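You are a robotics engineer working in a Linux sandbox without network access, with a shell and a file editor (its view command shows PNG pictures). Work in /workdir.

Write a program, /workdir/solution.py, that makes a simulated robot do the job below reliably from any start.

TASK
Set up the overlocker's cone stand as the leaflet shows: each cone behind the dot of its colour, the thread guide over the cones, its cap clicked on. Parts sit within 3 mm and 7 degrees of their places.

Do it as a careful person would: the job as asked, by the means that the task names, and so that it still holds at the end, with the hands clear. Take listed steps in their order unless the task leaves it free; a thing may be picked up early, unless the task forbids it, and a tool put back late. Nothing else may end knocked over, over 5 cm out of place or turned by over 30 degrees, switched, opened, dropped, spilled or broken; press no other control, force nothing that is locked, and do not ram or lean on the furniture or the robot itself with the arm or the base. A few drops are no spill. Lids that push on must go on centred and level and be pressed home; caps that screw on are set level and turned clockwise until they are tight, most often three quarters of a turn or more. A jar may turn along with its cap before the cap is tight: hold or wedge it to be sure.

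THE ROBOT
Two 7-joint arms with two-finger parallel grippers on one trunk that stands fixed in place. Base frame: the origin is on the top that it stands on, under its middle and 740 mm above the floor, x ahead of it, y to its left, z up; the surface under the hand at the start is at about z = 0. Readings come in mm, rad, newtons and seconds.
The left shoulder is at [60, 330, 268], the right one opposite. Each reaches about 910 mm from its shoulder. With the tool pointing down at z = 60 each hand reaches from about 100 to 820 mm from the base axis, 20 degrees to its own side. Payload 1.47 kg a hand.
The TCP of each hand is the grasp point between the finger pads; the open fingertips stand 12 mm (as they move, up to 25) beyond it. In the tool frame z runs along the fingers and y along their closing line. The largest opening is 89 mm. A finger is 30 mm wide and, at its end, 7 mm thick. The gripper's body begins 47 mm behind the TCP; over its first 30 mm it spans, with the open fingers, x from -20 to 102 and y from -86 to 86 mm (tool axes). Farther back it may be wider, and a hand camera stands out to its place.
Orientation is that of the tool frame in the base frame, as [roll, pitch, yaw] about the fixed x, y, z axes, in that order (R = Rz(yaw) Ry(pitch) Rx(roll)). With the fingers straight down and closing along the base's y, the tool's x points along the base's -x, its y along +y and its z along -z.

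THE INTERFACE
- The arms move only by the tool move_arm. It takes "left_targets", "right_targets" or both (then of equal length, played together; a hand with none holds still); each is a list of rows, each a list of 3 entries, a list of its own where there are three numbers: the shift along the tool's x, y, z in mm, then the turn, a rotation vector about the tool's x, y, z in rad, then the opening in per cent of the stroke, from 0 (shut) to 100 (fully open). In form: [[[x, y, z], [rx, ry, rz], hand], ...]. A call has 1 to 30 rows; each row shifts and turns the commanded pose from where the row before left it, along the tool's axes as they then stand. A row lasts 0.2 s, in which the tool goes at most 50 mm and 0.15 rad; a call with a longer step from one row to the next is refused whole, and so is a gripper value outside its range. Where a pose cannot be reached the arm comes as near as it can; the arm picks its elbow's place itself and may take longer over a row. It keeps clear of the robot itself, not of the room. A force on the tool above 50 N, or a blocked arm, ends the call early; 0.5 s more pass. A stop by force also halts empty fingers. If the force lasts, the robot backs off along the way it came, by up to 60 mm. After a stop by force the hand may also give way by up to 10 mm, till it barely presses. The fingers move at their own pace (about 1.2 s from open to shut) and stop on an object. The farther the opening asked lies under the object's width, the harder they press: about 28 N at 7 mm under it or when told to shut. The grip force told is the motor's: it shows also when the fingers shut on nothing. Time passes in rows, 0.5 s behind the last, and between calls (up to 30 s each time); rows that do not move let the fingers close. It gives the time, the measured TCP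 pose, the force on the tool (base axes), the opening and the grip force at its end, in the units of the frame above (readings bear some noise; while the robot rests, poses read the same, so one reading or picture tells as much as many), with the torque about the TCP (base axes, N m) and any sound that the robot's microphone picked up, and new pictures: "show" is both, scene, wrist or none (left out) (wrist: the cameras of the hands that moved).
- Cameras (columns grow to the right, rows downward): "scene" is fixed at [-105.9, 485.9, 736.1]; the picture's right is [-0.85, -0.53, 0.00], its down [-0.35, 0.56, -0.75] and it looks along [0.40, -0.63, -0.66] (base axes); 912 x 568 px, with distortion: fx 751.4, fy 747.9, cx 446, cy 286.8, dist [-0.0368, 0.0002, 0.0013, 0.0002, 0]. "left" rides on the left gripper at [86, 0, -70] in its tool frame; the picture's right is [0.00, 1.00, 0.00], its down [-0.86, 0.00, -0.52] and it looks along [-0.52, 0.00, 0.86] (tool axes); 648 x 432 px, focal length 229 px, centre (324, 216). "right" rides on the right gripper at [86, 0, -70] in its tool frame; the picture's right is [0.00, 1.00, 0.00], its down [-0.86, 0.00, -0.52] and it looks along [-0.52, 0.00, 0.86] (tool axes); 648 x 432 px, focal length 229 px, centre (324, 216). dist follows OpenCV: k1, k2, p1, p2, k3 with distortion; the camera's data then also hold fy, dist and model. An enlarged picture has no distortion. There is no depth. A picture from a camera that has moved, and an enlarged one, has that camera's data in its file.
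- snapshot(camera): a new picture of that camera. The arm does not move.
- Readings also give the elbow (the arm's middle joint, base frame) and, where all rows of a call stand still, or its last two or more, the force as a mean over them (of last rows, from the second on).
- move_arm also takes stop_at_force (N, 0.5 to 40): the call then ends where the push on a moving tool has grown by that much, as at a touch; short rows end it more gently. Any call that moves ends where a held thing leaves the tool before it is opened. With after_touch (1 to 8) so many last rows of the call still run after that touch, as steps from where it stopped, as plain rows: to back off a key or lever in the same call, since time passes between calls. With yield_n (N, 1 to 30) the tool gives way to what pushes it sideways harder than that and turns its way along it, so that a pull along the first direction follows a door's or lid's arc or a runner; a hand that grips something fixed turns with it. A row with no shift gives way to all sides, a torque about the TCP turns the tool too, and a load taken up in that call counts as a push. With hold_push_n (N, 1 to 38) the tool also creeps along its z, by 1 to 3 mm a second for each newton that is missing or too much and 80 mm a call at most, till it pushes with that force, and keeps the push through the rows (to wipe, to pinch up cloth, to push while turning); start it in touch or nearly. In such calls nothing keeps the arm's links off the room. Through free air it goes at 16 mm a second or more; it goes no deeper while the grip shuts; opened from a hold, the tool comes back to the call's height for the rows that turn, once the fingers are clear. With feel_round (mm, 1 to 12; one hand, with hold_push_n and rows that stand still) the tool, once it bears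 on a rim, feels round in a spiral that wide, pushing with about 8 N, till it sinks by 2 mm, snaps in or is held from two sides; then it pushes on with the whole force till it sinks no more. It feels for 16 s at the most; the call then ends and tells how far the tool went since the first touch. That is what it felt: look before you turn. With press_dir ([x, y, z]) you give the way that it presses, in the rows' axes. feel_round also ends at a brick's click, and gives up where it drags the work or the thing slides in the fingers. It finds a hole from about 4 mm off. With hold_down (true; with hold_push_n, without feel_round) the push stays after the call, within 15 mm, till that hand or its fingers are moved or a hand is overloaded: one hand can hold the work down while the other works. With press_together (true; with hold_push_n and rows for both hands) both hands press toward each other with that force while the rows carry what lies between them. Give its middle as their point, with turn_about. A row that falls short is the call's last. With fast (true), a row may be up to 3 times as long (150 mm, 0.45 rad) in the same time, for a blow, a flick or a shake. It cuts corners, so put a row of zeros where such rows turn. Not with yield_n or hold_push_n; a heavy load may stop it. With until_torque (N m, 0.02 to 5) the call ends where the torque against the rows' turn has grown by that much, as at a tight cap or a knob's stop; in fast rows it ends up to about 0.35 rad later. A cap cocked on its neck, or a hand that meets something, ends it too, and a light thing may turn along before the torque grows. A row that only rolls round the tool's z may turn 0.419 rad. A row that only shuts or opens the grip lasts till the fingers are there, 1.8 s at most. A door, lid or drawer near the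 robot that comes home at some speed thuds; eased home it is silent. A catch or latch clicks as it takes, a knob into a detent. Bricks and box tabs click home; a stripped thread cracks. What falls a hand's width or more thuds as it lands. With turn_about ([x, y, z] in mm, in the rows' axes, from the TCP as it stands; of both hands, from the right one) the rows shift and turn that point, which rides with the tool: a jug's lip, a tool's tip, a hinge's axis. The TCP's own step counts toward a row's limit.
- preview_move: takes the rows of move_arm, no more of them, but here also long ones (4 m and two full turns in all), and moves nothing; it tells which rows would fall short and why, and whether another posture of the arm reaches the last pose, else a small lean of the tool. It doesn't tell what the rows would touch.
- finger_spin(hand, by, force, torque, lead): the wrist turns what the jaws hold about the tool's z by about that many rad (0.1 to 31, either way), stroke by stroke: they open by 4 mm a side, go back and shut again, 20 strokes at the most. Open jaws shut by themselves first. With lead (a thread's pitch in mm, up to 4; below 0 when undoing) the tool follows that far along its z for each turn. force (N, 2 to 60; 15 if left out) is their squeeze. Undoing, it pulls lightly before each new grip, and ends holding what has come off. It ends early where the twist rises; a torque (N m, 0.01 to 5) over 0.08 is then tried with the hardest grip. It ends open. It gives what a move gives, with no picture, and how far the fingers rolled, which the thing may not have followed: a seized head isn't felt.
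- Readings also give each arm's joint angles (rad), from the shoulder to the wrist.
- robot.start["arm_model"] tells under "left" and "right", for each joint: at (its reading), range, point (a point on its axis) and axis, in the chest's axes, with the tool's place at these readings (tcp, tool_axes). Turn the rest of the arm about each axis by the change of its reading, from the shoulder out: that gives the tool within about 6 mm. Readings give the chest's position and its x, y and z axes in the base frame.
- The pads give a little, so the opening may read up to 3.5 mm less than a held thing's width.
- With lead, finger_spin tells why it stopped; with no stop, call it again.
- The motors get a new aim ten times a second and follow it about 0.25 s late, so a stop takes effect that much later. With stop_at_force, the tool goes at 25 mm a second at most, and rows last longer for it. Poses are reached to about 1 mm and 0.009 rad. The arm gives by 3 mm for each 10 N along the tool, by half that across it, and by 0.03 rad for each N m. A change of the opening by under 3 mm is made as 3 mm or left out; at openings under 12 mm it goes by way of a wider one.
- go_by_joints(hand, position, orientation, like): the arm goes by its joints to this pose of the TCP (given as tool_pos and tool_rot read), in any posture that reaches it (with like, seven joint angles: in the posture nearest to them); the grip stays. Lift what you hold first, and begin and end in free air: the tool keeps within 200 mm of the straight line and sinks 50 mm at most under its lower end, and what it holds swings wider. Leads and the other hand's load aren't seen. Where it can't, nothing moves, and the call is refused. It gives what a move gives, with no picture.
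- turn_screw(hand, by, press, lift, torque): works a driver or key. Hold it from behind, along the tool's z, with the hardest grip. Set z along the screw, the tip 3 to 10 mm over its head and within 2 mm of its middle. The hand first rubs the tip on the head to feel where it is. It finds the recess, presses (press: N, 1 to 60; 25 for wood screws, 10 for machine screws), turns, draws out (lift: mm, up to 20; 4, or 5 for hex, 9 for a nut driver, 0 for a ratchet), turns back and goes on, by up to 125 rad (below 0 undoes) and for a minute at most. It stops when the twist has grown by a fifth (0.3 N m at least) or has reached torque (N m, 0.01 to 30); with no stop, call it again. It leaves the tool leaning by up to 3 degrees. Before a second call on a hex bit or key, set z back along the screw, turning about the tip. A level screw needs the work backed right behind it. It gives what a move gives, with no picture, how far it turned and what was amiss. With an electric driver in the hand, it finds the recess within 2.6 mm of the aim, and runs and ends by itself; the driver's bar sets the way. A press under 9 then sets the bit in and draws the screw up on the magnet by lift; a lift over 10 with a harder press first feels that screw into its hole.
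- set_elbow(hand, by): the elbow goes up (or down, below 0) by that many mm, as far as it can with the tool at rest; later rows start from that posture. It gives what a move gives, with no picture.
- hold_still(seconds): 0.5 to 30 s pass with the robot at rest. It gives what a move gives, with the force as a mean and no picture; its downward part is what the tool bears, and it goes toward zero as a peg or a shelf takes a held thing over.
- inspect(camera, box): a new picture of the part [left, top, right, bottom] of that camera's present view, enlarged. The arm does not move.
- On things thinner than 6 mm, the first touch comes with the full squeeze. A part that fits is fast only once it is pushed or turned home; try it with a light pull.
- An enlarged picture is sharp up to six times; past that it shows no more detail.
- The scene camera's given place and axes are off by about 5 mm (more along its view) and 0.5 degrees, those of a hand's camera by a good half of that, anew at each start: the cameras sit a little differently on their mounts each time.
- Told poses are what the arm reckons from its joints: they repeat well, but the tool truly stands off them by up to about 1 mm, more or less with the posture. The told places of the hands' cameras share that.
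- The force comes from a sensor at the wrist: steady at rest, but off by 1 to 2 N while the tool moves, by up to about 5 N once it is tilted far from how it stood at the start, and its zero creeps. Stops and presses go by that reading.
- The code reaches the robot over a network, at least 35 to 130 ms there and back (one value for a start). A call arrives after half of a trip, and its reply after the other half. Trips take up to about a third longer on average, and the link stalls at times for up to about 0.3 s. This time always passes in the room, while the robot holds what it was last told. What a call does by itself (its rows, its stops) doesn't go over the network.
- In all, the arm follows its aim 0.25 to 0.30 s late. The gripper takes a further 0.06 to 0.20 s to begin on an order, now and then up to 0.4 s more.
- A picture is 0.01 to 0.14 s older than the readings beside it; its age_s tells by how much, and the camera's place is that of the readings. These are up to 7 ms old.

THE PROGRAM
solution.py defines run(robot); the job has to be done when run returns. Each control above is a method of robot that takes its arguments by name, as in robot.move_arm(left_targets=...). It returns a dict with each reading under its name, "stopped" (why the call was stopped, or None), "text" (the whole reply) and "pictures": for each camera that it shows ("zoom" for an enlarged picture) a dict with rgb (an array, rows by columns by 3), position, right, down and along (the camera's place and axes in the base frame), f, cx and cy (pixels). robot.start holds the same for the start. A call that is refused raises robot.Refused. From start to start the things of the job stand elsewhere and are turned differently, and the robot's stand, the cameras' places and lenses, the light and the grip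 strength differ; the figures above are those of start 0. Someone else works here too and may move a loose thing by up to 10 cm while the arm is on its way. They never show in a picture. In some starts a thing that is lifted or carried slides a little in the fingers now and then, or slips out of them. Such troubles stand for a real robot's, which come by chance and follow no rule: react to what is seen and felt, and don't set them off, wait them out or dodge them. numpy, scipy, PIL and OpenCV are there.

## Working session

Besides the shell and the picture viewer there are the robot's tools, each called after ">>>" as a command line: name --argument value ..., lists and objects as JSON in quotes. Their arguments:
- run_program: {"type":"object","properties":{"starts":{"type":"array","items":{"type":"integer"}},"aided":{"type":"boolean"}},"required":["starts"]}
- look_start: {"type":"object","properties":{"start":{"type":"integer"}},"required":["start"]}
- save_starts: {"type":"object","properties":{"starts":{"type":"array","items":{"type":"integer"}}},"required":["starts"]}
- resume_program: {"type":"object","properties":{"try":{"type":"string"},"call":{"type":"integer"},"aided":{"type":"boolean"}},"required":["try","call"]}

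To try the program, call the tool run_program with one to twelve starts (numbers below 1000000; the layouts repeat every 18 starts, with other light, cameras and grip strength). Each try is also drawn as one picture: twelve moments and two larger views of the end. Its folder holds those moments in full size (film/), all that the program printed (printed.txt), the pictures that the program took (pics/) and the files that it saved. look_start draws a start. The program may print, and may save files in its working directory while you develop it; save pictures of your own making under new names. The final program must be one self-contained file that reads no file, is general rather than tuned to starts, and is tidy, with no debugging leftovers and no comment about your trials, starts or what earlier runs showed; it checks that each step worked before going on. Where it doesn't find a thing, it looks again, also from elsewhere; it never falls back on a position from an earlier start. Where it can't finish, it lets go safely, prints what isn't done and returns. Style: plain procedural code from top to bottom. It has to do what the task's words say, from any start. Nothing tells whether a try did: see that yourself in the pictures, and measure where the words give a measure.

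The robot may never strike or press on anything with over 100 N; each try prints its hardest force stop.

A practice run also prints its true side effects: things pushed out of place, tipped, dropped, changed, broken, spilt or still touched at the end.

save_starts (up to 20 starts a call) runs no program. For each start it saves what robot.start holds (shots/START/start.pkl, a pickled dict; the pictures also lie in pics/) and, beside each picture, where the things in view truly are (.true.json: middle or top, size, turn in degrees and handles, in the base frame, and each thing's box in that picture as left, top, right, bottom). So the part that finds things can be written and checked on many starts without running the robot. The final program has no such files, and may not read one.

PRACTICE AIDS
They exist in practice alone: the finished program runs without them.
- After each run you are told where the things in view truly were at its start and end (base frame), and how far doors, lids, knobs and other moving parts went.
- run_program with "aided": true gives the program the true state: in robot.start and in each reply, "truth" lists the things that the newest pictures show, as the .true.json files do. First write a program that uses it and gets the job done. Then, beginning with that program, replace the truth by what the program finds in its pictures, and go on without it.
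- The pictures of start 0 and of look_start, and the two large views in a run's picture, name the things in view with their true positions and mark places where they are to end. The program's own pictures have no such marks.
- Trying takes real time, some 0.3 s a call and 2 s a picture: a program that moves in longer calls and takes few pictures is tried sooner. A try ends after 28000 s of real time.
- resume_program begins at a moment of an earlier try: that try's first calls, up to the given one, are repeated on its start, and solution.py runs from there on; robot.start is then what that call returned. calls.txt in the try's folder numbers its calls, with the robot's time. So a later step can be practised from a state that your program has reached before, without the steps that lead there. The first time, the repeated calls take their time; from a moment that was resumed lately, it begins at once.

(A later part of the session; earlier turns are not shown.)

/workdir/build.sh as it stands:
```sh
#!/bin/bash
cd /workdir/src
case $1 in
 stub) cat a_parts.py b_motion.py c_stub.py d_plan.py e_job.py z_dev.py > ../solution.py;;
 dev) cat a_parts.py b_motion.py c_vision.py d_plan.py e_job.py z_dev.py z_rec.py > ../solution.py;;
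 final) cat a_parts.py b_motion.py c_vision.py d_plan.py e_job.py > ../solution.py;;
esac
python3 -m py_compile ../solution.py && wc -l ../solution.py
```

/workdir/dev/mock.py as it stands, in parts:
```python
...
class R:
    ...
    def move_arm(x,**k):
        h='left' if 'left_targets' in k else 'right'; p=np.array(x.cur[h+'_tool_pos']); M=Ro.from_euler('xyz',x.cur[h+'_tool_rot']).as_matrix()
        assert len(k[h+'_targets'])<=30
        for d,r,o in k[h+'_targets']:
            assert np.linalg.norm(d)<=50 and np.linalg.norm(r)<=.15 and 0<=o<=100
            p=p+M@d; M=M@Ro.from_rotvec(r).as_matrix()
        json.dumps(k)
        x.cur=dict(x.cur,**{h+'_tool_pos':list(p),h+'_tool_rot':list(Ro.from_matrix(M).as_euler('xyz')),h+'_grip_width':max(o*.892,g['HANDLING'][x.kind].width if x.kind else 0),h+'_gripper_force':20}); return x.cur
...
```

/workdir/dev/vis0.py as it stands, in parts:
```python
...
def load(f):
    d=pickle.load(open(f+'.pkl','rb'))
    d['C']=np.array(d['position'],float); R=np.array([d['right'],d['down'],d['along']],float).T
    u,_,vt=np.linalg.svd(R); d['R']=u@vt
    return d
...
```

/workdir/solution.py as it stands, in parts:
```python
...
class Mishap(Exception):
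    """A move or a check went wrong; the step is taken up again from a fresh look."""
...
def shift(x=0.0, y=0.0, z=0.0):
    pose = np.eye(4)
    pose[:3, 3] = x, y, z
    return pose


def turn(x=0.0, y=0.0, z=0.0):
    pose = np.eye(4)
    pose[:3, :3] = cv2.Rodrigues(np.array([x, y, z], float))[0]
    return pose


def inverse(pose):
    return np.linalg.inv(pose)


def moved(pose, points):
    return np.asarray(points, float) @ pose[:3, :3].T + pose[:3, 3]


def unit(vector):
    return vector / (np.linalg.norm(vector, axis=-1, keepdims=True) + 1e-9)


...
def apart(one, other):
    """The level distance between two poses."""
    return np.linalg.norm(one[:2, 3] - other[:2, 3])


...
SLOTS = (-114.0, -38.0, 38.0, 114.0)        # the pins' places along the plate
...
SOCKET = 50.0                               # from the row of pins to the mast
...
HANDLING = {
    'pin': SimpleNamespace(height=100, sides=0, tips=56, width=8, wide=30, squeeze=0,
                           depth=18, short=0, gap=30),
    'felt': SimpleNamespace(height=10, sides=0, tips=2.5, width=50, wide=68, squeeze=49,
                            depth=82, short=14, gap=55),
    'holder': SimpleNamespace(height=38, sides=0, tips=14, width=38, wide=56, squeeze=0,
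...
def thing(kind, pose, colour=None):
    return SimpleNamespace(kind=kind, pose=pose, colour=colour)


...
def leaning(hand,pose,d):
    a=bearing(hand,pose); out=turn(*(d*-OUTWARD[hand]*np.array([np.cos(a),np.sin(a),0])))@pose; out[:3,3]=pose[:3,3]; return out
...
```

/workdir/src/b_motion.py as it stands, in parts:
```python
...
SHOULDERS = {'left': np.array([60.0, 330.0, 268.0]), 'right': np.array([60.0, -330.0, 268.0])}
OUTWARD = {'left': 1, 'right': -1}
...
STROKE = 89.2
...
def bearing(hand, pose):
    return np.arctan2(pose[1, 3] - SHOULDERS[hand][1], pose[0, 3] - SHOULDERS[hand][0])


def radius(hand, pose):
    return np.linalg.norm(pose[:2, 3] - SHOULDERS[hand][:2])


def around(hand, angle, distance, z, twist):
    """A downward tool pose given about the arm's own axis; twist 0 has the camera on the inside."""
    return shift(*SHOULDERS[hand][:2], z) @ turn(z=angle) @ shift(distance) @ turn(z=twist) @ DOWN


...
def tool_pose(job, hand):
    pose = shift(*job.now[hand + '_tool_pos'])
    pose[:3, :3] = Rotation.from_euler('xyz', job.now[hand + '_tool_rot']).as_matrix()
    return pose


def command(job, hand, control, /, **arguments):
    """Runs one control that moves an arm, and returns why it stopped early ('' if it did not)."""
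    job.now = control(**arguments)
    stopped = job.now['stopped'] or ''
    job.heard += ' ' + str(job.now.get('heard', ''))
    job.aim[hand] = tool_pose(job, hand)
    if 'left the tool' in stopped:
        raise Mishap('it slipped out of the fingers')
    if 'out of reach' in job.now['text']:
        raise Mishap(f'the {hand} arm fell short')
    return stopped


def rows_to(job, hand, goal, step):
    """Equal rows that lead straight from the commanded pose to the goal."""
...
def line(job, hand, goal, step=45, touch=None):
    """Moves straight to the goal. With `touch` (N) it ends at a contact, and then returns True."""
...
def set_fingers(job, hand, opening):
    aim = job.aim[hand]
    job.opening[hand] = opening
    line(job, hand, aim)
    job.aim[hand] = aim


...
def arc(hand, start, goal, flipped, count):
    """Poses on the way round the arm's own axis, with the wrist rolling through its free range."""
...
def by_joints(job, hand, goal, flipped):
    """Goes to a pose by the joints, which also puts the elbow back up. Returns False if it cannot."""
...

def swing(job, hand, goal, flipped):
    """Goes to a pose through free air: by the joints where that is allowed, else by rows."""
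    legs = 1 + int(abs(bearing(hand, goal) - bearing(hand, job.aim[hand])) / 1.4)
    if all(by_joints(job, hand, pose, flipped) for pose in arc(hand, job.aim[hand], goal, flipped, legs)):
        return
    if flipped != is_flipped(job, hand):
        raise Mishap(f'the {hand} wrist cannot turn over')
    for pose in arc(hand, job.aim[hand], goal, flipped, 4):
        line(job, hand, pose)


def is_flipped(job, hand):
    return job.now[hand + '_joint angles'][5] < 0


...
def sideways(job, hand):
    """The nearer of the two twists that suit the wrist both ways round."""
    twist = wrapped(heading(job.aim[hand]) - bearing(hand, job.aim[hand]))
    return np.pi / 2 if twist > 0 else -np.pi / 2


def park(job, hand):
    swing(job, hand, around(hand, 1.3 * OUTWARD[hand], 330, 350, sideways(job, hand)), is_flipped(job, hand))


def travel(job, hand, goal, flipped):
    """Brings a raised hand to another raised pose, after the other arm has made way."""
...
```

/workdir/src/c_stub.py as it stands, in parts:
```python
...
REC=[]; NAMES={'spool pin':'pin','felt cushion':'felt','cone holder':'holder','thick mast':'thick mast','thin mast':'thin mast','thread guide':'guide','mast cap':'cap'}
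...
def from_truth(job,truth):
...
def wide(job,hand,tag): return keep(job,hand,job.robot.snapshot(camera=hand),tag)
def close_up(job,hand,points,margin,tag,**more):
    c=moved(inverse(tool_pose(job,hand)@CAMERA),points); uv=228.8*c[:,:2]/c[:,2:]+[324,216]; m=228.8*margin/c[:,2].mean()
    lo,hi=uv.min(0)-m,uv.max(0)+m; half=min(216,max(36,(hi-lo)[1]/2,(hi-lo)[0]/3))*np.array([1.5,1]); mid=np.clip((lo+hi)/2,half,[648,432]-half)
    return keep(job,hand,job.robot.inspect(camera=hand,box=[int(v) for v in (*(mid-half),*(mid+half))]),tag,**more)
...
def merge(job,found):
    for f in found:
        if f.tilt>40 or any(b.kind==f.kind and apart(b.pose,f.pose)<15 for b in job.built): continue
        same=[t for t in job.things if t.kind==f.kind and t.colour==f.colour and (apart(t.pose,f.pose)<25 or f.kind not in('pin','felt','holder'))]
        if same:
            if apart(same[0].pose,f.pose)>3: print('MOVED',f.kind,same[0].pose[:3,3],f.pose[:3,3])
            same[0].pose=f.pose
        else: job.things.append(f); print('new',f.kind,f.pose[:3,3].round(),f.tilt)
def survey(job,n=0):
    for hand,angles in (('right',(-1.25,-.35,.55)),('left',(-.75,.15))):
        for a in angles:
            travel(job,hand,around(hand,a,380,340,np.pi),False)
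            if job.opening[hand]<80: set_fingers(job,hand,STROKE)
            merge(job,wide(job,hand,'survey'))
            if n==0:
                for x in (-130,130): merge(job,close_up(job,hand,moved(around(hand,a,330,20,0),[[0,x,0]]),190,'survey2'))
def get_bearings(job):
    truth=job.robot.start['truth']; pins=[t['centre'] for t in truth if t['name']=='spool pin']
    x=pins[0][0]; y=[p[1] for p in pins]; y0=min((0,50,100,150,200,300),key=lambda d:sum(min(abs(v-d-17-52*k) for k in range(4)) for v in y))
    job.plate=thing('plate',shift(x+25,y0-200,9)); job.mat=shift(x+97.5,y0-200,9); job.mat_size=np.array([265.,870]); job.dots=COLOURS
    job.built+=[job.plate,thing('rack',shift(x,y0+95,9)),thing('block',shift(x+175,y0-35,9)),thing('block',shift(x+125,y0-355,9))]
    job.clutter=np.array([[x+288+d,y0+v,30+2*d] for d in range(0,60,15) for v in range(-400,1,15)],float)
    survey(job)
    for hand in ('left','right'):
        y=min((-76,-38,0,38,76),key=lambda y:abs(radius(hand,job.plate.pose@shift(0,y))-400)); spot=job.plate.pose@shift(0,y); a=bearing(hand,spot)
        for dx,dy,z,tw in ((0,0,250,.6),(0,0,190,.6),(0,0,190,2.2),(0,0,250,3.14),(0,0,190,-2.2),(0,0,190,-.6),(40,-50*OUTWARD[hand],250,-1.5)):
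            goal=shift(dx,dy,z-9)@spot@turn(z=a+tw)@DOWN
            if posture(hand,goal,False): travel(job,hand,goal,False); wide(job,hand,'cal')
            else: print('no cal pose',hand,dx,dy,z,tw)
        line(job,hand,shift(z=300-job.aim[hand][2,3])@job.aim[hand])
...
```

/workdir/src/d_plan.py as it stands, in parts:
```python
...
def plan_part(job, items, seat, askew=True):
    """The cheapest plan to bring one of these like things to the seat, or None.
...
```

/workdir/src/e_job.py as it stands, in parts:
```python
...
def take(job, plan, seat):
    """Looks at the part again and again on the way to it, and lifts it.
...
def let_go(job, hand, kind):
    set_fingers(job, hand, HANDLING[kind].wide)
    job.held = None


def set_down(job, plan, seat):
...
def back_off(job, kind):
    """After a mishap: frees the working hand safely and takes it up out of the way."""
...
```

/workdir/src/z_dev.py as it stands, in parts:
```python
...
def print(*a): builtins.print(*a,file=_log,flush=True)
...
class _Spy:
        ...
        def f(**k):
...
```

```bash
cd /workdir; c(){ sed -E 's/ +/ /g; s/stopped in row/@/; s/the commanded pose.*//' | cut -c1-${1:-150}; }; grep -m1 -B7 -A9 "holder 2: it slipped" runs/018_start25/log.txt | c; grep -h "^new holder\|MOVED" runs/018_start25/log.txt | tail -3; echo; grep -m1 -B5 -A1 "felt 1: it slipped" runs/018_start23/log.txt | c; grep -A300 "felt 1: it slipped" runs/018_start23/log.txt | grep "^new\|MOVED\|sits\|^==" | c; echo; grep -m1 -B4 -A2 "cone 2: it slipped" runs/018_start22/log.txt | c; grep -m1 -B12 "cone 2: the left arm fell" runs/018_start22/log.txt | c 330 | tail -8; echo;  grep -m1 -B7 -A8 "did not close" runs/018_start27/log.txt | c; grep -h "grip truth" runs/018*/log.txt | grep -E "[ -][3-9]\.|[0-9][0-9]\." | c
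```

```text
 #337 455s r m [ 424.6 -415.1 82.5] F [-0.6 0.2 0.6] w 55.5 0.1 
 #338 457s r m [ 424. -414.8 46.7] F [-0.4 0. 0.7] w 55.5 0.1 [6] 
 #339 459s r m [ 423.9 -414.7 46.8] F [-0.3 0. 0.9] w 38.0 28.5 
 #340 461s r m [ 424.6 -415.1 75.7] F [-0.5 0.6 -0.1] w 38.0 28.6 [12] 
 #341 462s r m [ 423.6 -415.3 267.2] F [-0.1 0.2 0.3] w 38.0 28.2 
#342 REFUSED go_by_joints it found no way there; nothing moved [ 257. -238. 266.9]
 #343 464s r m [ 393.8 -351.3 266.8] F [-0.6 0. 0.7] w 0.0 19.8 @ 3 (right hand): the held thing left the tool; 
holder 2: it slipped out of the fingers
 #344 466s r m [ 394.1 -351.2 266.8] F [-0.4 0.1 0.5] w 55.5 0.0 
 take holder [ 332. -415. 9.] lean 0.00 right cost 8 flip True True toollean 0.00
 #345 468s r J [ 332. -414.9 254.1] F [-0.2 0.5 0.6] w 55.5 0.2 [ 0.3 -0.1 -0.5 2.1 3.1 -1.2 -1.6] 
new holder [ 406. -374. 9.] 0
 #348 470s r m [ 331.5 -414.8 101.5] F [0. 0.3 0.4] w 55.5 0.1 
 #350 472s r m [ 332.1 -415.4 83.1] F [-0.4 0.2 0.5] w 55.5 0.1 
 #351 474s r m [ 332.2 -415.2 46.9] F [-0.1 0.3 0.9] w 55.5 0.0 [6] 
 #352 476s r m [ 332.3 -415.2 47. ] F [-0.1 0.2 0.6] w 38.0 27.2 
 #353 478s r m [ 332.3 -414.8 74.9] F [-0.2 0.3 0.2] w 38.0 27.6 [12] 
new holder [ 424. -415.    9.] 0
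new holder [ 466. -546.    9.] 0
new holder [ 406. -374.    9.] 0

 #170 224s r m [ 37.6 -570. 24.7] F [0.1 0.1 0.9] w 50.0 2.5 
 #171 226s r m [ 37.7 -570.3 53.7] F [ 0.2 -0.1 -0.2] w 50.0 2.6 [12] 
 #172 228s r m [ 37.1 -569.5 230.4] F [0. 0. 0.4] w 50.0 2.4 
 #173 230s r J [ 214.7 -486.5 229.5] F [-0.1 -0.3 0.1] w 49.6 2.6 [-0.5 -0.3 -0.2 2.4 3. -1.1 -0.4] 
 #174 232s r J [ 257.1 -313.5 229.8] F [ 0.1 -0.4 0. ] w 48.7 0.1 [ 0.4 -0.4 -0.2 2.4 3. -1.1 -1.2] stopped (right hand): the held thing left the tool
felt 1: it slipped out of the fingers
 #175 233s r m [ 257.1 -313.6 229.7] F [ 0. -0.1 0.1] w 67.6 0.2 
 sits truth [(array([0., 0., 0.]), 0)]
== felt 1
new felt [ 258. -238. 38.] 12
 sits truth [(array([ 0.1, 1. , 17.1]), 13), (array([0.1, 0. , 6.1]), 13)]
== felt 2
 sits truth [(array([0., 0., 0.]), 0)]
== felt 3

 #408 548s r m [422.3 145. 107.9] F [ 0.6 -0.5 -0.2] w 61.6 0.0 [6] 
 #409 550s r m [422.3 144.9 107.5] F [ 0.7 -0.4 0.3] w 45.6 26.7 
 #410 552s r m [422.1 145.1 136.4] F [ 0.5 -0.3 -0.7] w 45.6 26.8 [12] 
 #411 554s r m [422.3 144.8 307.8] F [ 0.5 -0.3 0.3] w 0.0 2.1 @ 4 (right hand): the held thing left the tool; 
cone 2: it slipped out of the fingers
 #412 556s r m [422.4 144.5 308. ] F [ 0.5 -0.1 0.1] w 61.6 0.1 
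 #413 558s r J [ 541.5 -411.3 324.1] F [ 0.4 -0.4 -0.3] w 61.6 0.2 [-0.1 0. -0.1 1.7 0. 1.4 0.9] 
 grip truth [(array([-0.5, -0.2, 0.6]), 0)]
 #442 597s l m [ 257.3 -237.6 218. ] F [ 0.5 -0.1 -0.6] w 45.2 27.2 
 #443 599s l m [ 257.2 -238.4 206.9] F [ 0.3 -0.2 -0.7] w 45.2 26.9 [5] 
 #444 602s l m [ 257.3 -238.2 145.6] F [ 0.2 -0.1 -0.7] w 45.2 27.0 [5] 
 #445 604s l m [ 257.1 -238.9 140. ] F [-0.1 0.1 1. ] w 45.2 27.4 [5] @ 5 (left hand): touch; the c 
 #446 606s l m [ 257.6 -237.8 140. ] F [ 0.2 -0.3 0. ] w 61.6 0.0 
 #447 607s l m [ 257.5 -237.1 213.1] F [ 0.1 -0.1 -0.7] w 61.6 0.1 {'left hand out of reach, approached as far as the arm can': 'row 2 (row 2: the arm would meet the other arm; short by 4.0 mm and 0.0 rad)'}
cone 2: the left arm fell short

 #275 346s r J [ 352.7 -482.4 370.2] F [-0.6 -0.4 0.2] w 67.6 0.0 [-0.5 -0.5 0. 2.1 0. 1.5 -1.6] 
 #276 353s r J [ 352.7 -481.9 370.3] F [-0.3 -0.4 0.2] w 67.6 0.1 [-1.7 0.1 1.3 1.6 3.1 -1.5 1.6] 
 #277 355s r J [ 406.6 -509.5 229.8] F [-0.3 -0.2 0.1] w 67.6 0.0 [-0.7 0.2 0.3 1.7 3.1 -1.2 0.3] 
 #280 357s r m [ 405.8 -509.6 102.5] F [-0.4 -0.4 0.3] w 55.7 0.2 
 #282 358s r m [ 406.1 -510. 82.8] F [-0.5 -0.1 0.3] w 55.7 0.1 
 #283 360s r m [ 406.2 -510.1 47.2] F [-0.1 -0.2 0.3] w 55.7 0.1 [6] 
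 #284 362s r m [ 406.1 -510. 47.5] F [-0.4 -0.3 0.3] w 0.0 16.0 
holder 1: the fingers did not close on it
 #285 364s r m [ 406.1 -509.9 47.4] F [-0.4 -0.3 -0.1] w 55.2 0.0 
 #286 366s r m [ 406.1 -509.7 229.1] F [-0.3 -0.1 0.4] w 55.2 0.1 
 take holder [ 406. -510. 9.] lean 0.00 right cost 6 flip True True toollean 0.00
 #287 367s r J [ 406.4 -510.1 229.3] F [-0.3 -0.3 0.1] w 55.2 0.1 [-0.7 0.3 0.3 1.7 3.1 -1.2 0.6] 
new holder [ 352. -535. 9.] 0
 #290 369s r m [ 405.9 -510.1 101.3] F [-0.3 -0.3 0.3] w 55.2 0.1 
no truth in zoom holder
holder 1: it is not where it was seen
 grip truth [(array([-0.2, 0.8, 4.4]), 0)]
 grip truth [(array([-0.2, 0.3, 7.8]), 0)]
 grip truth [(array([-0.1, -0.2, 7.4]), 0)]
 grip truth [(array([-0.1, 0.7, 7.2]), 0)]
```

```bash
cd /workdir; cat dev/mont.py; python3 - <<'E'
import pickle,collections
for s in (25,27,22,23):
    R=pickle.load(open(f'runs/018_start{s}/rec.pkl','rb')); print(s,len(R),collections.Counter(r['tag'] for r in R))
R=pickle.load(open(f'runs/018_start25/rec.pkl','rb'))
print([(i,r['tag'][:2],r.get('kind','')[:2]) for i,r in enumerate(R) if r['tag'] in('loose',)])
print({k:v for k,v in R[1]['pic'].items()}); print(R[1]['truth'][0])
E
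python3 dev/mont.py runs/018_start25 3 0.8 p000 p003 p006 p009 p012 p015
```

```text
import sys,cv2,numpy as np
def mont(files,out,cols=2,scale=1.0):
    ims=[]
    for f in files:
        im=cv2.imread(f)
        im=cv2.resize(im,(int(648*scale),int(432*scale)),interpolation=cv2.INTER_AREA)
        cv2.putText(im,f.split('/')[-1][:-4],(5,20),0,0.6,(0,255,255),2); ims.append(im)
    while len(ims)%cols: ims.append(ims[0]*0)
    cv2.imwrite(out,np.vstack([np.hstack(ims[i:i+cols]) for i in range(0,len(ims),cols)]))
if __name__=='__main__':
    d=sys.argv[1]; cols=int(sys.argv[2]); sc=float(sys.argv[3])
    mont([f'{d}/{n}.png' for n in sys.argv[4:]],'/workdir/tmp/m.png',cols,sc)
25 147 Counter({'again': 23, 'loose': 23, 'survey': 20, 'seat': 20, 'grip': 20, 'sits': 17, 'cal': 14, 'survey2': 10})
27 131 Counter({'survey': 20, 'again': 20, 'loose': 19, 'seat': 16, 'grip': 16, 'sits': 16, 'cal': 14, 'survey2': 10})
22 107 Counter({'again': 16, 'loose': 16, 'cal': 14, 'seat': 14, 'grip': 14, 'sits': 13, 'survey': 10, 'survey2': 10})
23 89 Counter({'survey': 20, 'cal': 14, 'again': 11, 'loose': 11, 'survey2': 10, 'seat': 8, 'grip': 8, 'sits': 7})
[(30, 'lo', 'pi'), (35, 'lo', 'pi'), (40, 'lo', 'pi'), (45, 'lo', 'pi'), (50, 'lo', 'fe'), (55, 'lo', 'fe'), (60, 'lo', 'fe'), (62, 'lo', 'fe'), (67, 'lo', 'fe'), (69, 'lo', 'fe'), (71, 'lo', 'fe'), (73, 'lo', 'fe'), (78, 'lo', 'ho'), (83, 'lo', 'ho'), (85, 'lo', 'ho'), (90, 'lo', 'ho'), (95, 'lo', 'ho'), (100, 'lo', 'co'), (105, 'lo', 'co'), (110, 'lo', 'co'), (115, 'lo', 'co'), (123, 'lo', 'co'), (128, 'lo', 'th')]
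{'position': array([ 206.9, -772.4,  409.4]), 'right': array([-0.9498, -0.3126,  0.0017]), 'down': array([-0.2671,  0.8143,  0.5152]), 'along': array([-0.1625,  0.4889, -0.8571]), 'f': 457.7, 'cx': 178.0, 'cy': 314.0, 'age_s': 0.029}
{'name': 'spool pin', 'centre': [232.0, 173.0, 59.0], 'size': [8.0, 8.0, 100.0], 'yaw': -90.0, 'tilt': 0, 'foot_top_z': [9.0, 109.0]}
```

View /workdir/tmp/m.png

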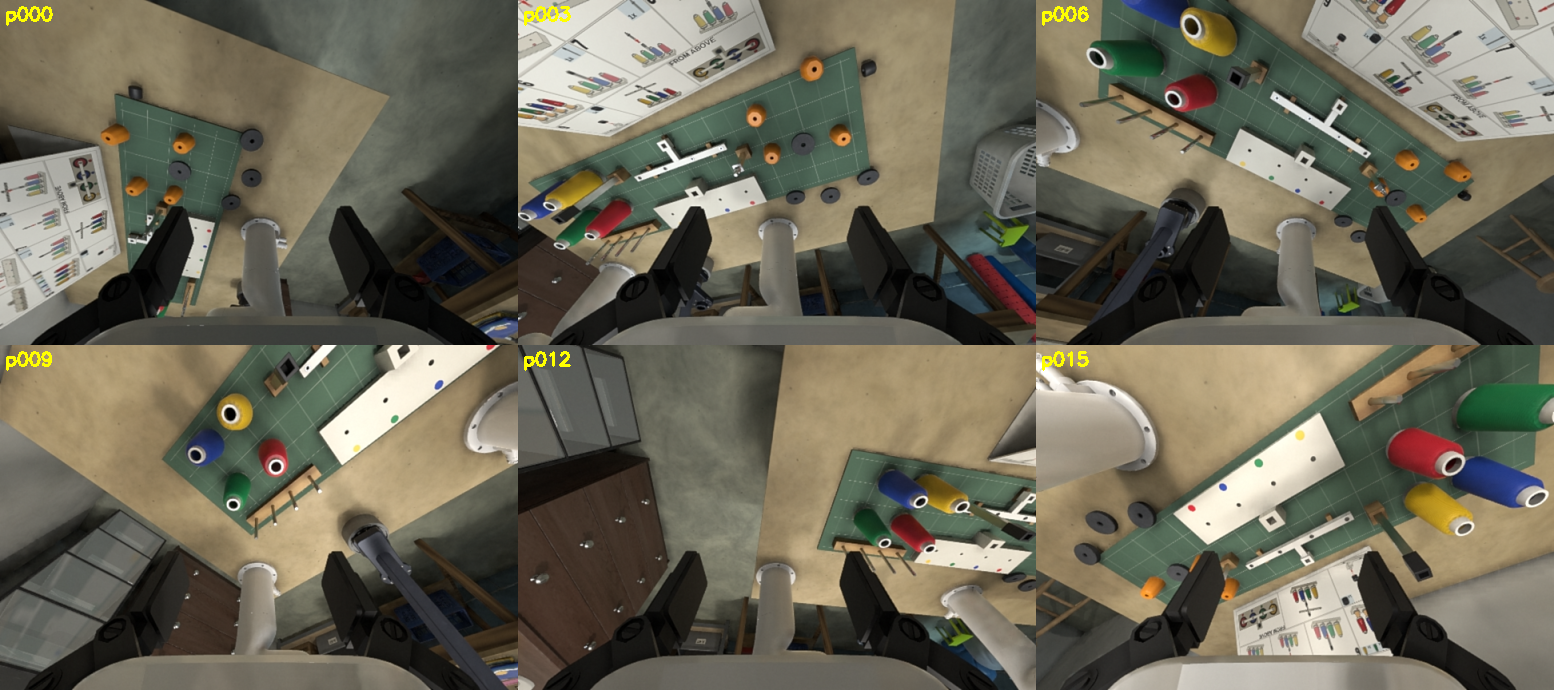

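```bash
cd /workdir; python3 dev/mont.py runs/018_start25 4 0.6 p030 p031 p032 p033 p050 p051 p052 p053 p078 p079 p080 p081 p100 p101 p102 p103 p128 p129 p130 p131
```

```text
(no output)
```

View /workdir/tmp/m.png

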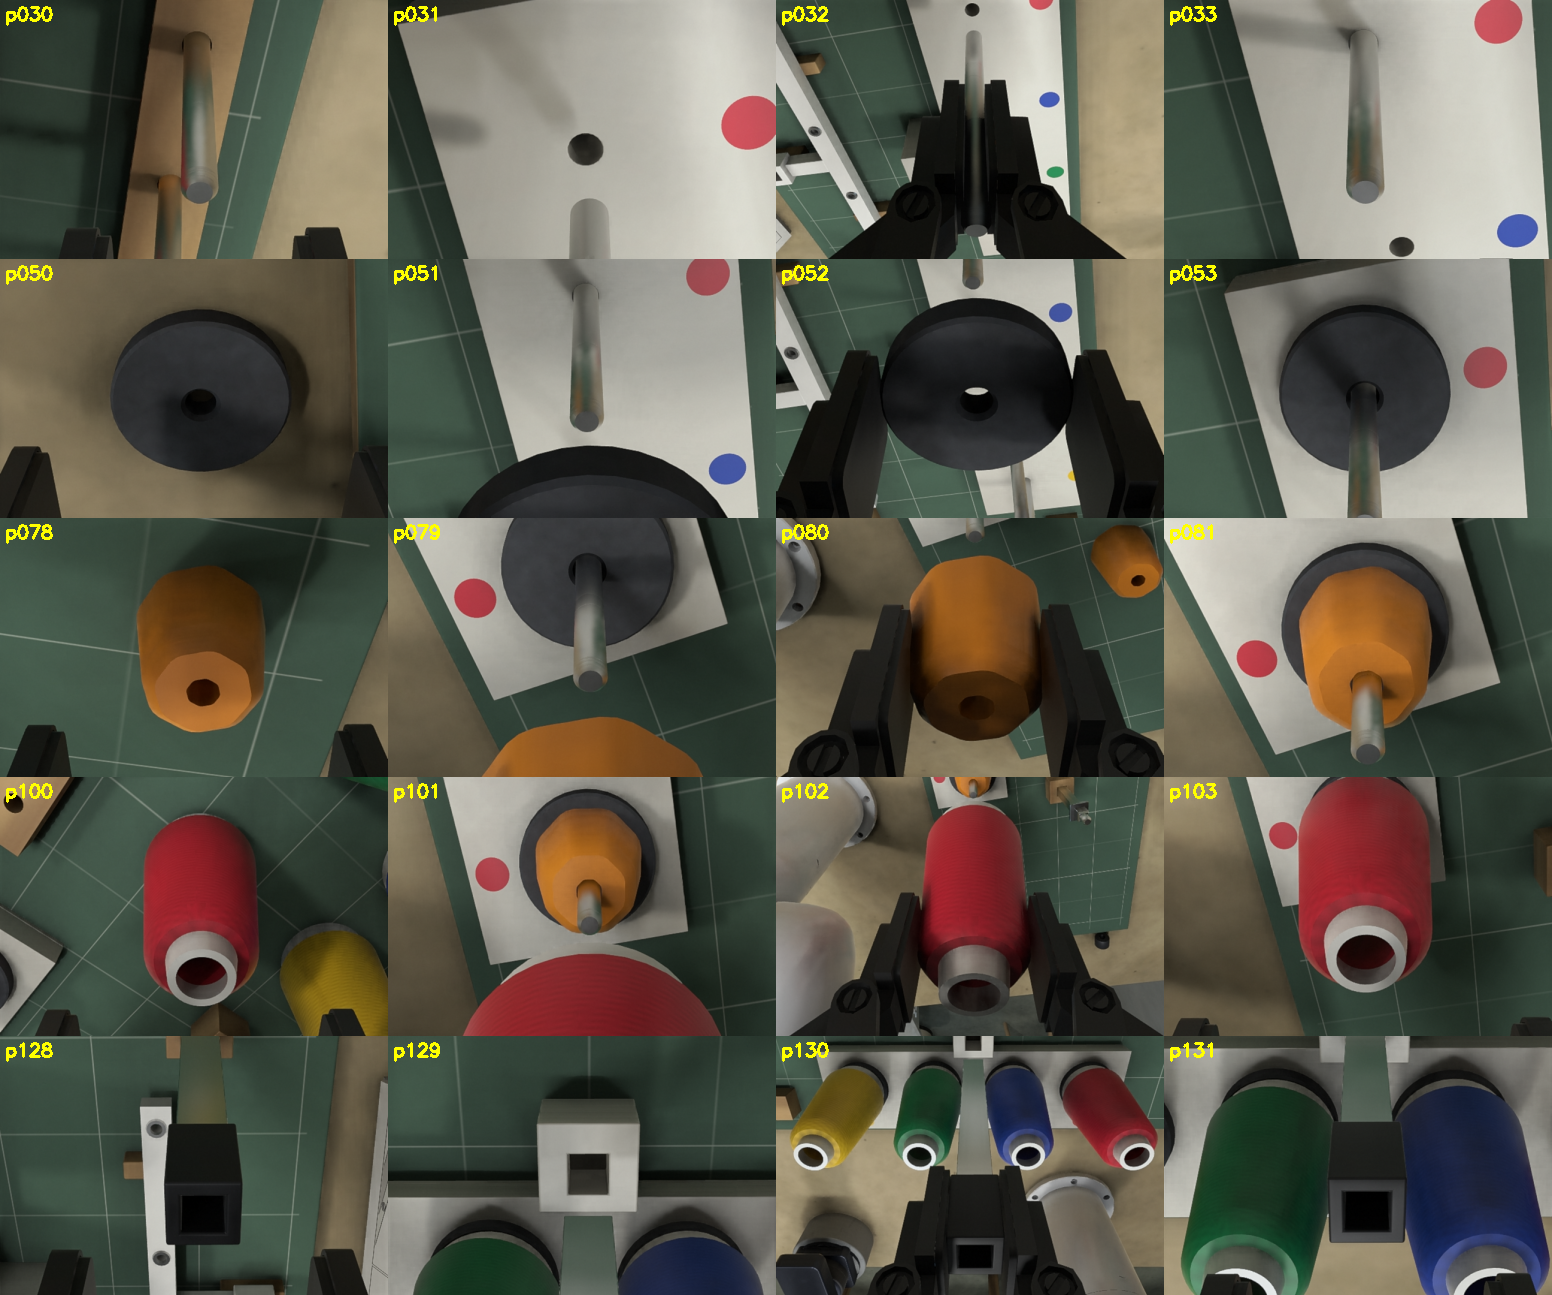

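```bash
cd /workdir
python3 - <<'E'
s=open('src/b_motion.py').read()
a=s.index("def swing("); b=s.index("def is_flipped")
s=s[:a]+'''def leaning(hand, pose):
    """The pose leant sideways, which takes a flipped wrist off its limit."""
    angle = bearing(hand, pose)
    place = shift(*pose[:3, 3])
    return place @ turn(*0.2 * OUTWARD[hand] * np.array([np.cos(angle), np.sin(angle), 0])) @ inverse(place) @ pose


def swing(job, hand, goal, flipped):
    """Goes to a pose through free air, by the first of three ways that the arm allows."""
    def by_way_of(poses):
        return all(by_joints(job, hand, pose, flipped) for pose in poses)

    legs = 1 + int(abs(bearing(hand, goal) - bearing(hand, job.aim[hand])) / 1.4)
    if by_way_of(arc(hand, job.aim[hand], goal, flipped, legs)):
        return
    if not job.held:
        raise Mishap(f'the {hand} arm cannot go there')
    way = [job.aim[hand]] + arc(hand, job.aim[hand], goal, flipped, legs)
    if not (flipped and by_way_of([leaning(hand, pose) for pose in way] + [goal])):
        for pose in arc(hand, job.aim[hand], goal, flipped, 4):
            line(job, hand, pose)


'''+s[b:]
s=s.replace("around(hand, 1.3 * OUTWARD[hand], 330, 350, sideways(job, hand))","around(hand, 1.3 * OUTWARD[hand], 450, 330, sideways(job, hand))")
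s=s.replace('''    if 'left the tool' in stopped:
        raise Mishap('it slipped out of the fingers')
''','''    if 'left the tool' in stopped and job.held:
        raise Mishap('it slipped out of the fingers')
''')
s=s.replace('''    aim = job.aim[hand]
    job.opening[hand] = opening
    line(job, hand, aim)
    job.aim[hand] = aim
''','''    aim = job.aim[hand]
    job.opening[hand] = opening
    command(job, hand, job.robot.move_arm, **{hand + '_targets': rows_to(job, hand, aim, 1)})
    job.aim[hand] = aim
''')
open('src/b_motion.py','w').write(s)
s=open('src/e_job.py').read()
s=s.replace('''    set_fingers(job, hand, HANDLING[kind].wide)
    job.held = None
''','''    job.held = None
    set_fingers(job, hand, HANDLING[kind].wide)
''')
open('src/e_job.py','w').write(s)
s=open('src/c_stub.py').read()
s=s.replace("    survey(job)\n    for hand in ('left','right'):","    job.things+=[thing('thick mast',shift(x+175,y0-35,9)),thing('thin mast',shift(x+125,y0-355,9)),thing('guide',shift(x+205,y0-200,21))]\n    if globals().get('QUICK'): merge(job,from_truth(job,truth)); return\n    survey(job)\n    for hand in ('left','right'):")
open('src/c_stub.py','w').write(s)
E
./build.sh stub; cat >> solution.py <<'E'

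QUICK=True
def run(robot):
  try:
    robot=_Spy(robot); rng=np.random.default_rng(int(abs(robot.start['left_grip_width']*1000+robot.start['pictures']['left']['rgb'].sum())))
    job = SimpleNamespace(robot=robot, now=robot.start, heard='', at_work=set(SHOULDERS), held=None,things=[], built=[], fitted={}, barred=[], tallest=180.0, clutter=np.zeros((0, 3)),opening={hand: STROKE for hand in SHOULDERS})
    job.aim = {hand: tool_pose(job, hand) for hand in SHOULDERS}
    get_bearings(job)
    travel(job,'right',around('right',-.5,380,340,np.pi),False); merge(job,wide(job,'right','survey')); merge(job,close_up(job,'right',moved(job.mat,[[60,-380,0]]),120,'survey2'))
    done=[]
    for kind in ('thin mast','thick mast','guide','cap','pin','holder','cone','pin','felt','holder','cone','pin','holder'):
        try:
            items=[t for t in job.things if t.kind==kind and not any(apart(t.pose,d)<12 for d in done)]
            seat=job.plate.pose@shift(SOCKET if kind in('thin mast','thick mast','guide','cap') else 0,rng.choice(SLOTS),60)
            plan=items and plan_part(job,items,seat)
            plan=plan and take(job,plan,seat)
            if not plan: print('skip',kind); continue
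            hand=plan.hand; A=job.aim[hand]; way=(seat[:3,3]-A[:3,3])*[1,1,0]; way=way if np.linalg.norm(way)>100 else np.array([0,-150*OUTWARD[hand],0.])
            n=int(np.linalg.norm(way)*rng.uniform(.3,.9)/40)+1; d=(A[:3,:3].T@unit(way)*40).tolist(); op=job.opening[hand]/STROKE*100
            job.held=None; job.opening[hand]=HANDLING[kind].wide+10
            job.now=robot.move_arm(**{hand+'_targets':[[d,[0,0,0],op]]*max(0,n-2)+[[d,[0,0,0],job.opening[hand]/STROKE*100]]*3}); job.aim[hand]=tool_pose(job,hand)
            job.now=robot.hold_still(seconds=2); here=job.aim[hand][:3,3].copy(); fl=is_flipped(job,hand)
            for tw in (1.6,-1.6):
                T=around(hand,bearing(hand,job.aim[hand]),np.clip(radius(hand,job.aim[hand]),260,480),270,tw); travel(job,hand,T,fl)
                found=close_up(job,hand,[[*here[:2],10]],150,'drop',kind=kind)
            print('DROP',kind,'from',A[:3,3],'stop',here,[(t['centre'],t['tilt'],t['yaw'],t['foot_top_z']) for t in REC[-1]['truth']+[u for u in REC[-2]['truth'] if u not in REC[-1]['truth']] if NAMES.get(t['name'],'cone' if 'overlock' in t['name'] else 0)==kind and np.hypot(*(t['centre'][:2]-here[:2]))<260])
            done+=[f.pose for f in found if f.kind==kind and not any(apart(f.pose,t.pose)<5 for t in job.things)]
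            job.things=[t for t in job.things if not(t.kind=='cone' and np.hypot(*(t.pose[:2,3]-here[:2]))<120 and not any(apart(f.pose,t.pose)<8 and f.tilt<10 for f in found))]
        except Mishap as m: print(kind,m); back_off(job,kind)
    survey(job,0)
  except Exception: print('CRASH',traceback.format_exc())
E
python3 -m py_compile solution.py; cp solution.py dev/exp_drop.py
```

```text
862 ../solution.py
```

>>> run_program --starts '[3,38,44,47]' --aided true

```text
start 3: the program ran to its end; ended at 368 s after 228 calls; force stops 0; side effects: none; picture: runs/020_start3/film.png
truly, at the start (base frame, mm): spool pin middle [232.0, 173.0, 59.0], turned -90.0 degrees; felt cushion middle [253.0, -477.0, 14.0], turned -4.0 degrees; cone holder middle [326.0, -431.0, 28.0], turned -76.0 degrees; yellow overlock cone middle [422.0, 45.0, 65.0], turned -90.0 degrees; spool pin middle [232.0, 121.0, 59.0], turned -90.0 degrees; felt cushion middle [126.0, -497.0, 5.0], turned -77.0 degrees; cone holder middle [332.0, -591.0, 28.0], turned -90.0 degrees; green overlock cone middle [322.0, 145.0, 65.0], turned -90.0 degrees; spool pin middle [232.0, 69.0, 59.0], turned -90.0 degrees; felt cushion middle [109.0, -623.0, 5.0], turned 19.0 degrees; cone holder middle [404.0, -428.0, 28.0], turned 45.0 degrees; blue overlock cone middle [422.0, 145.0, 65.0], turned -90.0 degrees; spool pin middle [232.0, 17.0, 59.0], turned -90.0 degrees; felt cushion middle [332.0, -503.0, 14.0], turned -90.0 degrees; cone holder middle [400.0, -528.0, 28.0], turned -68.0 degrees; red overlock cone middle [322.0, 45.0, 65.0], turned -90.0 degrees
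truly, at the end (base frame, mm): spool pin middle [232.0, 173.0, 59.0], turned -90.0 degrees; felt cushion middle [253.0, -477.0, 14.0], turned -4.0 degrees; cone holder middle [326.0, -431.0, 28.0], turned -76.0 degrees; yellow overlock cone middle [422.0, 45.0, 65.0], turned -90.0 degrees; spool pin middle [229.0, -130.0, 35.0], turned -2.0 degrees; felt cushion middle [126.0, -497.0, 5.0], turned -77.0 degrees; cone holder middle [279.0, -397.0, 28.0], turned 70.0 degrees; green overlock cone middle [280.0, 59.0, 34.0], turned -12.0 degrees; spool pin middle [255.0, -120.0, 35.0], turned -170.0 degrees; felt cushion middle [109.0, -623.0, 5.0], turned 19.0 degrees; blue overlock cone middle [422.0, 145.0, 65.0], turned -90.0 degrees; spool pin middle [238.0, -188.0, 35.0], turned 1.0 degrees; felt cushion middle [319.0, -352.0, 28.0], turned -59.0 degrees; cone holder middle [363.0, -471.0, 28.0], turned -65.0 degrees; red overlock cone middle [357.0, -34.0, 34.0], turned -147.0 degrees; thick mast middle [283.0, -54.0, 38.0], turned -133.0 degrees

start 38: the program ran to its end; ended at 334 s after 218 calls; force stops 0; side effects: none; picture: runs/020_start38/film.png
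truly, at the start (base frame, mm): spool pin middle [232.0, 323.0, 59.0], turned -90.0 degrees; cone holder middle [332.0, -265.0, 28.0], turned -90.0 degrees; yellow overlock cone middle [422.0, 195.0, 65.0], turned -90.0 degrees; spool pin middle [232.0, 271.0, 59.0], turned -90.0 degrees; cone holder middle [347.0, -450.0, 28.0], turned 148.0 degrees; green overlock cone middle [307.0, 289.0, 65.0], turned -173.0 degrees; spool pin middle [232.0, 219.0, 59.0], turned -90.0 degrees; felt cushion middle [260.0, -462.0, 14.0], turned 77.0 degrees; cone holder middle [401.0, -283.0, 28.0], turned -123.0 degrees; blue overlock cone middle [422.0, 295.0, 65.0], turned -90.0 degrees; spool pin middle [232.0, 167.0, 59.0], turned -90.0 degrees; felt cushion middle [332.0, -353.0, 14.0], turned -90.0 degrees; cone holder middle [468.0, -299.0, 28.0], turned 89.0 degrees; red overlock cone middle [322.0, 195.0, 65.0], turned -90.0 degrees; thick mast middle [407.0, 115.0, 92.0], turned -90.0 degrees; thin mast middle [357.0, -205.0, 66.0], turned -90.0 degrees
truly, at the end (base frame, mm): spool pin middle [232.0, 323.0, 59.0], turned -90.0 degrees; felt cushion middle [201.0, -264.0, 14.0], turned -123.0 degrees; cone holder middle [336.0, -277.0, 28.0], turned -92.0 degrees; yellow overlock cone middle [422.0, 195.0, 65.0], turned -90.0 degrees; spool pin middle [232.0, 271.0, 59.0], turned -90.0 degrees; felt cushion middle [71.0, -427.0, 5.0], turned -59.0 degrees; cone holder middle [324.0, -224.0, 28.0], turned -76.0 degrees; green overlock cone middle [307.0, 289.0, 65.0], turned -173.0 degrees; spool pin middle [211.0, 19.0, 35.0], turned -6.0 degrees; felt cushion middle [260.0, -462.0, 14.0], turned 77.0 degrees; cone holder middle [314.0, -90.0, 28.0], turned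 -128.0 degrees; blue overlock cone middle [357.0, 104.0, 65.0], turned -90.0 degrees; felt cushion middle [286.0, -192.0, 36.0], turned -93.0 degrees; cone holder middle [492.0, -30.0, 18.0], turned 97.0 degrees; red overlock cone middle [313.0, 173.0, 65.0], turned -92.0 degrees; thick mast middle [308.0, 18.0, 37.0], turned -150.0 degrees

start 44: the program ran to its end; ended at 320 s after 209 calls; force stops 0; side effects: none; picture: runs/020_start44/film.png
truly, at the start (base frame, mm): spool pin middle [232.0, 173.0, 59.0], turned -90.0 degrees; felt cushion middle [212.0, -398.0, 14.0], turned 101.0 degrees; cone holder middle [332.0, -415.0, 28.0], turned -90.0 degrees; yellow overlock cone middle [426.0, 68.0, 65.0], turned 77.0 degrees; spool pin middle [232.0, 121.0, 59.0], turned -90.0 degrees; felt cushion middle [210.0, -503.0, 14.0], turned -120.0 degrees; cone holder middle [348.0, -584.0, 28.0], turned 98.0 degrees; green overlock cone middle [322.0, 145.0, 65.0], turned -90.0 degrees; spool pin middle [232.0, 69.0, 59.0], turned -90.0 degrees; felt cushion middle [15.0, -567.0, 5.0], turned -146.0 degrees; cone holder middle [417.0, -378.0, 28.0], turned -60.0 degrees; blue overlock cone middle [422.0, 145.0, 65.0], turned -90.0 degrees; spool pin middle [232.0, 17.0, 59.0], turned -90.0 degrees; felt cushion middle [327.0, -489.0, 14.0], turned 48.0 degrees; cone holder middle [487.0, -519.0, 24.0], turned -23.0 degrees; red overlock cone middle [322.0, 45.0, 65.0], turned -90.0 degrees
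truly, at the end (base frame, mm): felt cushion middle [212.0, -398.0, 14.0], turned 101.0 degrees; cone holder middle [332.0, -415.0, 28.0], turned -90.0 degrees; yellow overlock cone middle [426.0, 68.0, 65.0], turned 77.0 degrees; spool pin middle [234.0, 31.0, 35.0], turned 151.0 degrees; felt cushion middle [210.0, -503.0, 14.0], turned -120.0 degrees; cone holder middle [302.0, -372.0, 28.0], turned 105.0 degrees; green overlock cone middle [285.0, 193.0, 65.0], turned -83.0 degrees; spool pin middle [227.0, -193.0, 35.0], turned 177.0 degrees; felt cushion middle [151.0, -573.0, 5.0], turned 85.0 degrees; cone holder middle [417.0, -378.0, 28.0], turned -60.0 degrees; blue overlock cone middle [422.0, 145.0, 65.0], turned -90.0 degrees; spool pin middle [261.0, -123.0, 35.0], turned -168.0 degrees; felt cushion middle [327.0, -489.0, 14.0], turned 48.0 degrees; cone holder middle [135.0, -52.0, 19.0], turned 165.0 degrees; red overlock cone middle [78.0, -232.0, 25.0], turned -98.0 degrees; thick mast middle [324.0, -77.0, 92.0], turned -90.0 degrees

start 47: the program ran to its end; ended at 398 s after 241 calls; force stops 0; side effects: none; picture: runs/020_start47/film.png
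truly, at the start (base frame, mm): spool pin middle [232.0, 473.0, 59.0], turned -90.0 degrees; felt cushion middle [144.0, -100.0, 5.0], turned 33.0 degrees; cone holder middle [307.0, -104.0, 28.0], turned 66.0 degrees; yellow overlock cone middle [433.0, 344.0, 65.0], turned -157.0 degrees; spool pin middle [232.0, 421.0, 59.0], turned -90.0 degrees; felt cushion middle [136.0, -227.0, 5.0], turned 168.0 degrees; cone holder middle [469.0, -288.0, 28.0], turned -136.0 degrees; green overlock cone middle [322.0, 445.0, 65.0], turned -90.0 degrees; spool pin middle [232.0, 369.0, 59.0], turned -90.0 degrees; felt cushion middle [252.0, -304.0, 14.0], turned -87.0 degrees; cone holder middle [420.0, -134.0, 28.0], turned -15.0 degrees; blue overlock cone middle [411.0, 464.0, 65.0], turned -35.0 degrees; spool pin middle [232.0, 317.0, 59.0], turned -90.0 degrees; felt cushion middle [335.0, -182.0, 14.0], turned -154.0 degrees; cone holder middle [393.0, -275.0, 28.0], turned 10.0 degrees; red overlock cone middle [322.0, 345.0, 65.0], turned -90.0 degrees
truly, at the end (base frame, mm): spool pin middle [241.0, 292.0, 35.0], turned -179.0 degrees; felt cushion middle [142.0, 40.0, 5.0], turned 154.0 degrees; cone holder middle [319.0, -109.0, 28.0], turned 63.0 degrees; yellow overlock cone middle [494.0, 164.0, 25.0], turned 175.0 degrees; spool pin middle [232.0, 421.0, 59.0], turned -90.0 degrees; felt cushion middle [136.0, -227.0, 5.0], turned 168.0 degrees; cone holder middle [388.0, -29.0, 27.0], turned 22.0 degrees; green overlock cone middle [322.0, 445.0, 65.0], turned -90.0 degrees; spool pin middle [103.0, 193.0, 4.0], turned 0.0 degrees; felt cushion middle [252.0, -304.0, 14.0], turned -87.0 degrees; cone holder middle [317.0, -70.0, 32.0], turned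 -58.0 degrees; blue overlock cone middle [411.0, 464.0, 65.0], turned -35.0 degrees; spool pin middle [228.0, 101.0, 35.0], turned 2.0 degrees; felt cushion middle [335.0, -182.0, 14.0], turned -154.0 degrees; cone holder middle [492.0, 20.0, 19.0], turned -9.0 degrees; red overlock cone middle [253.0, 101.0, 56.0], turned 2.0 degrees
```

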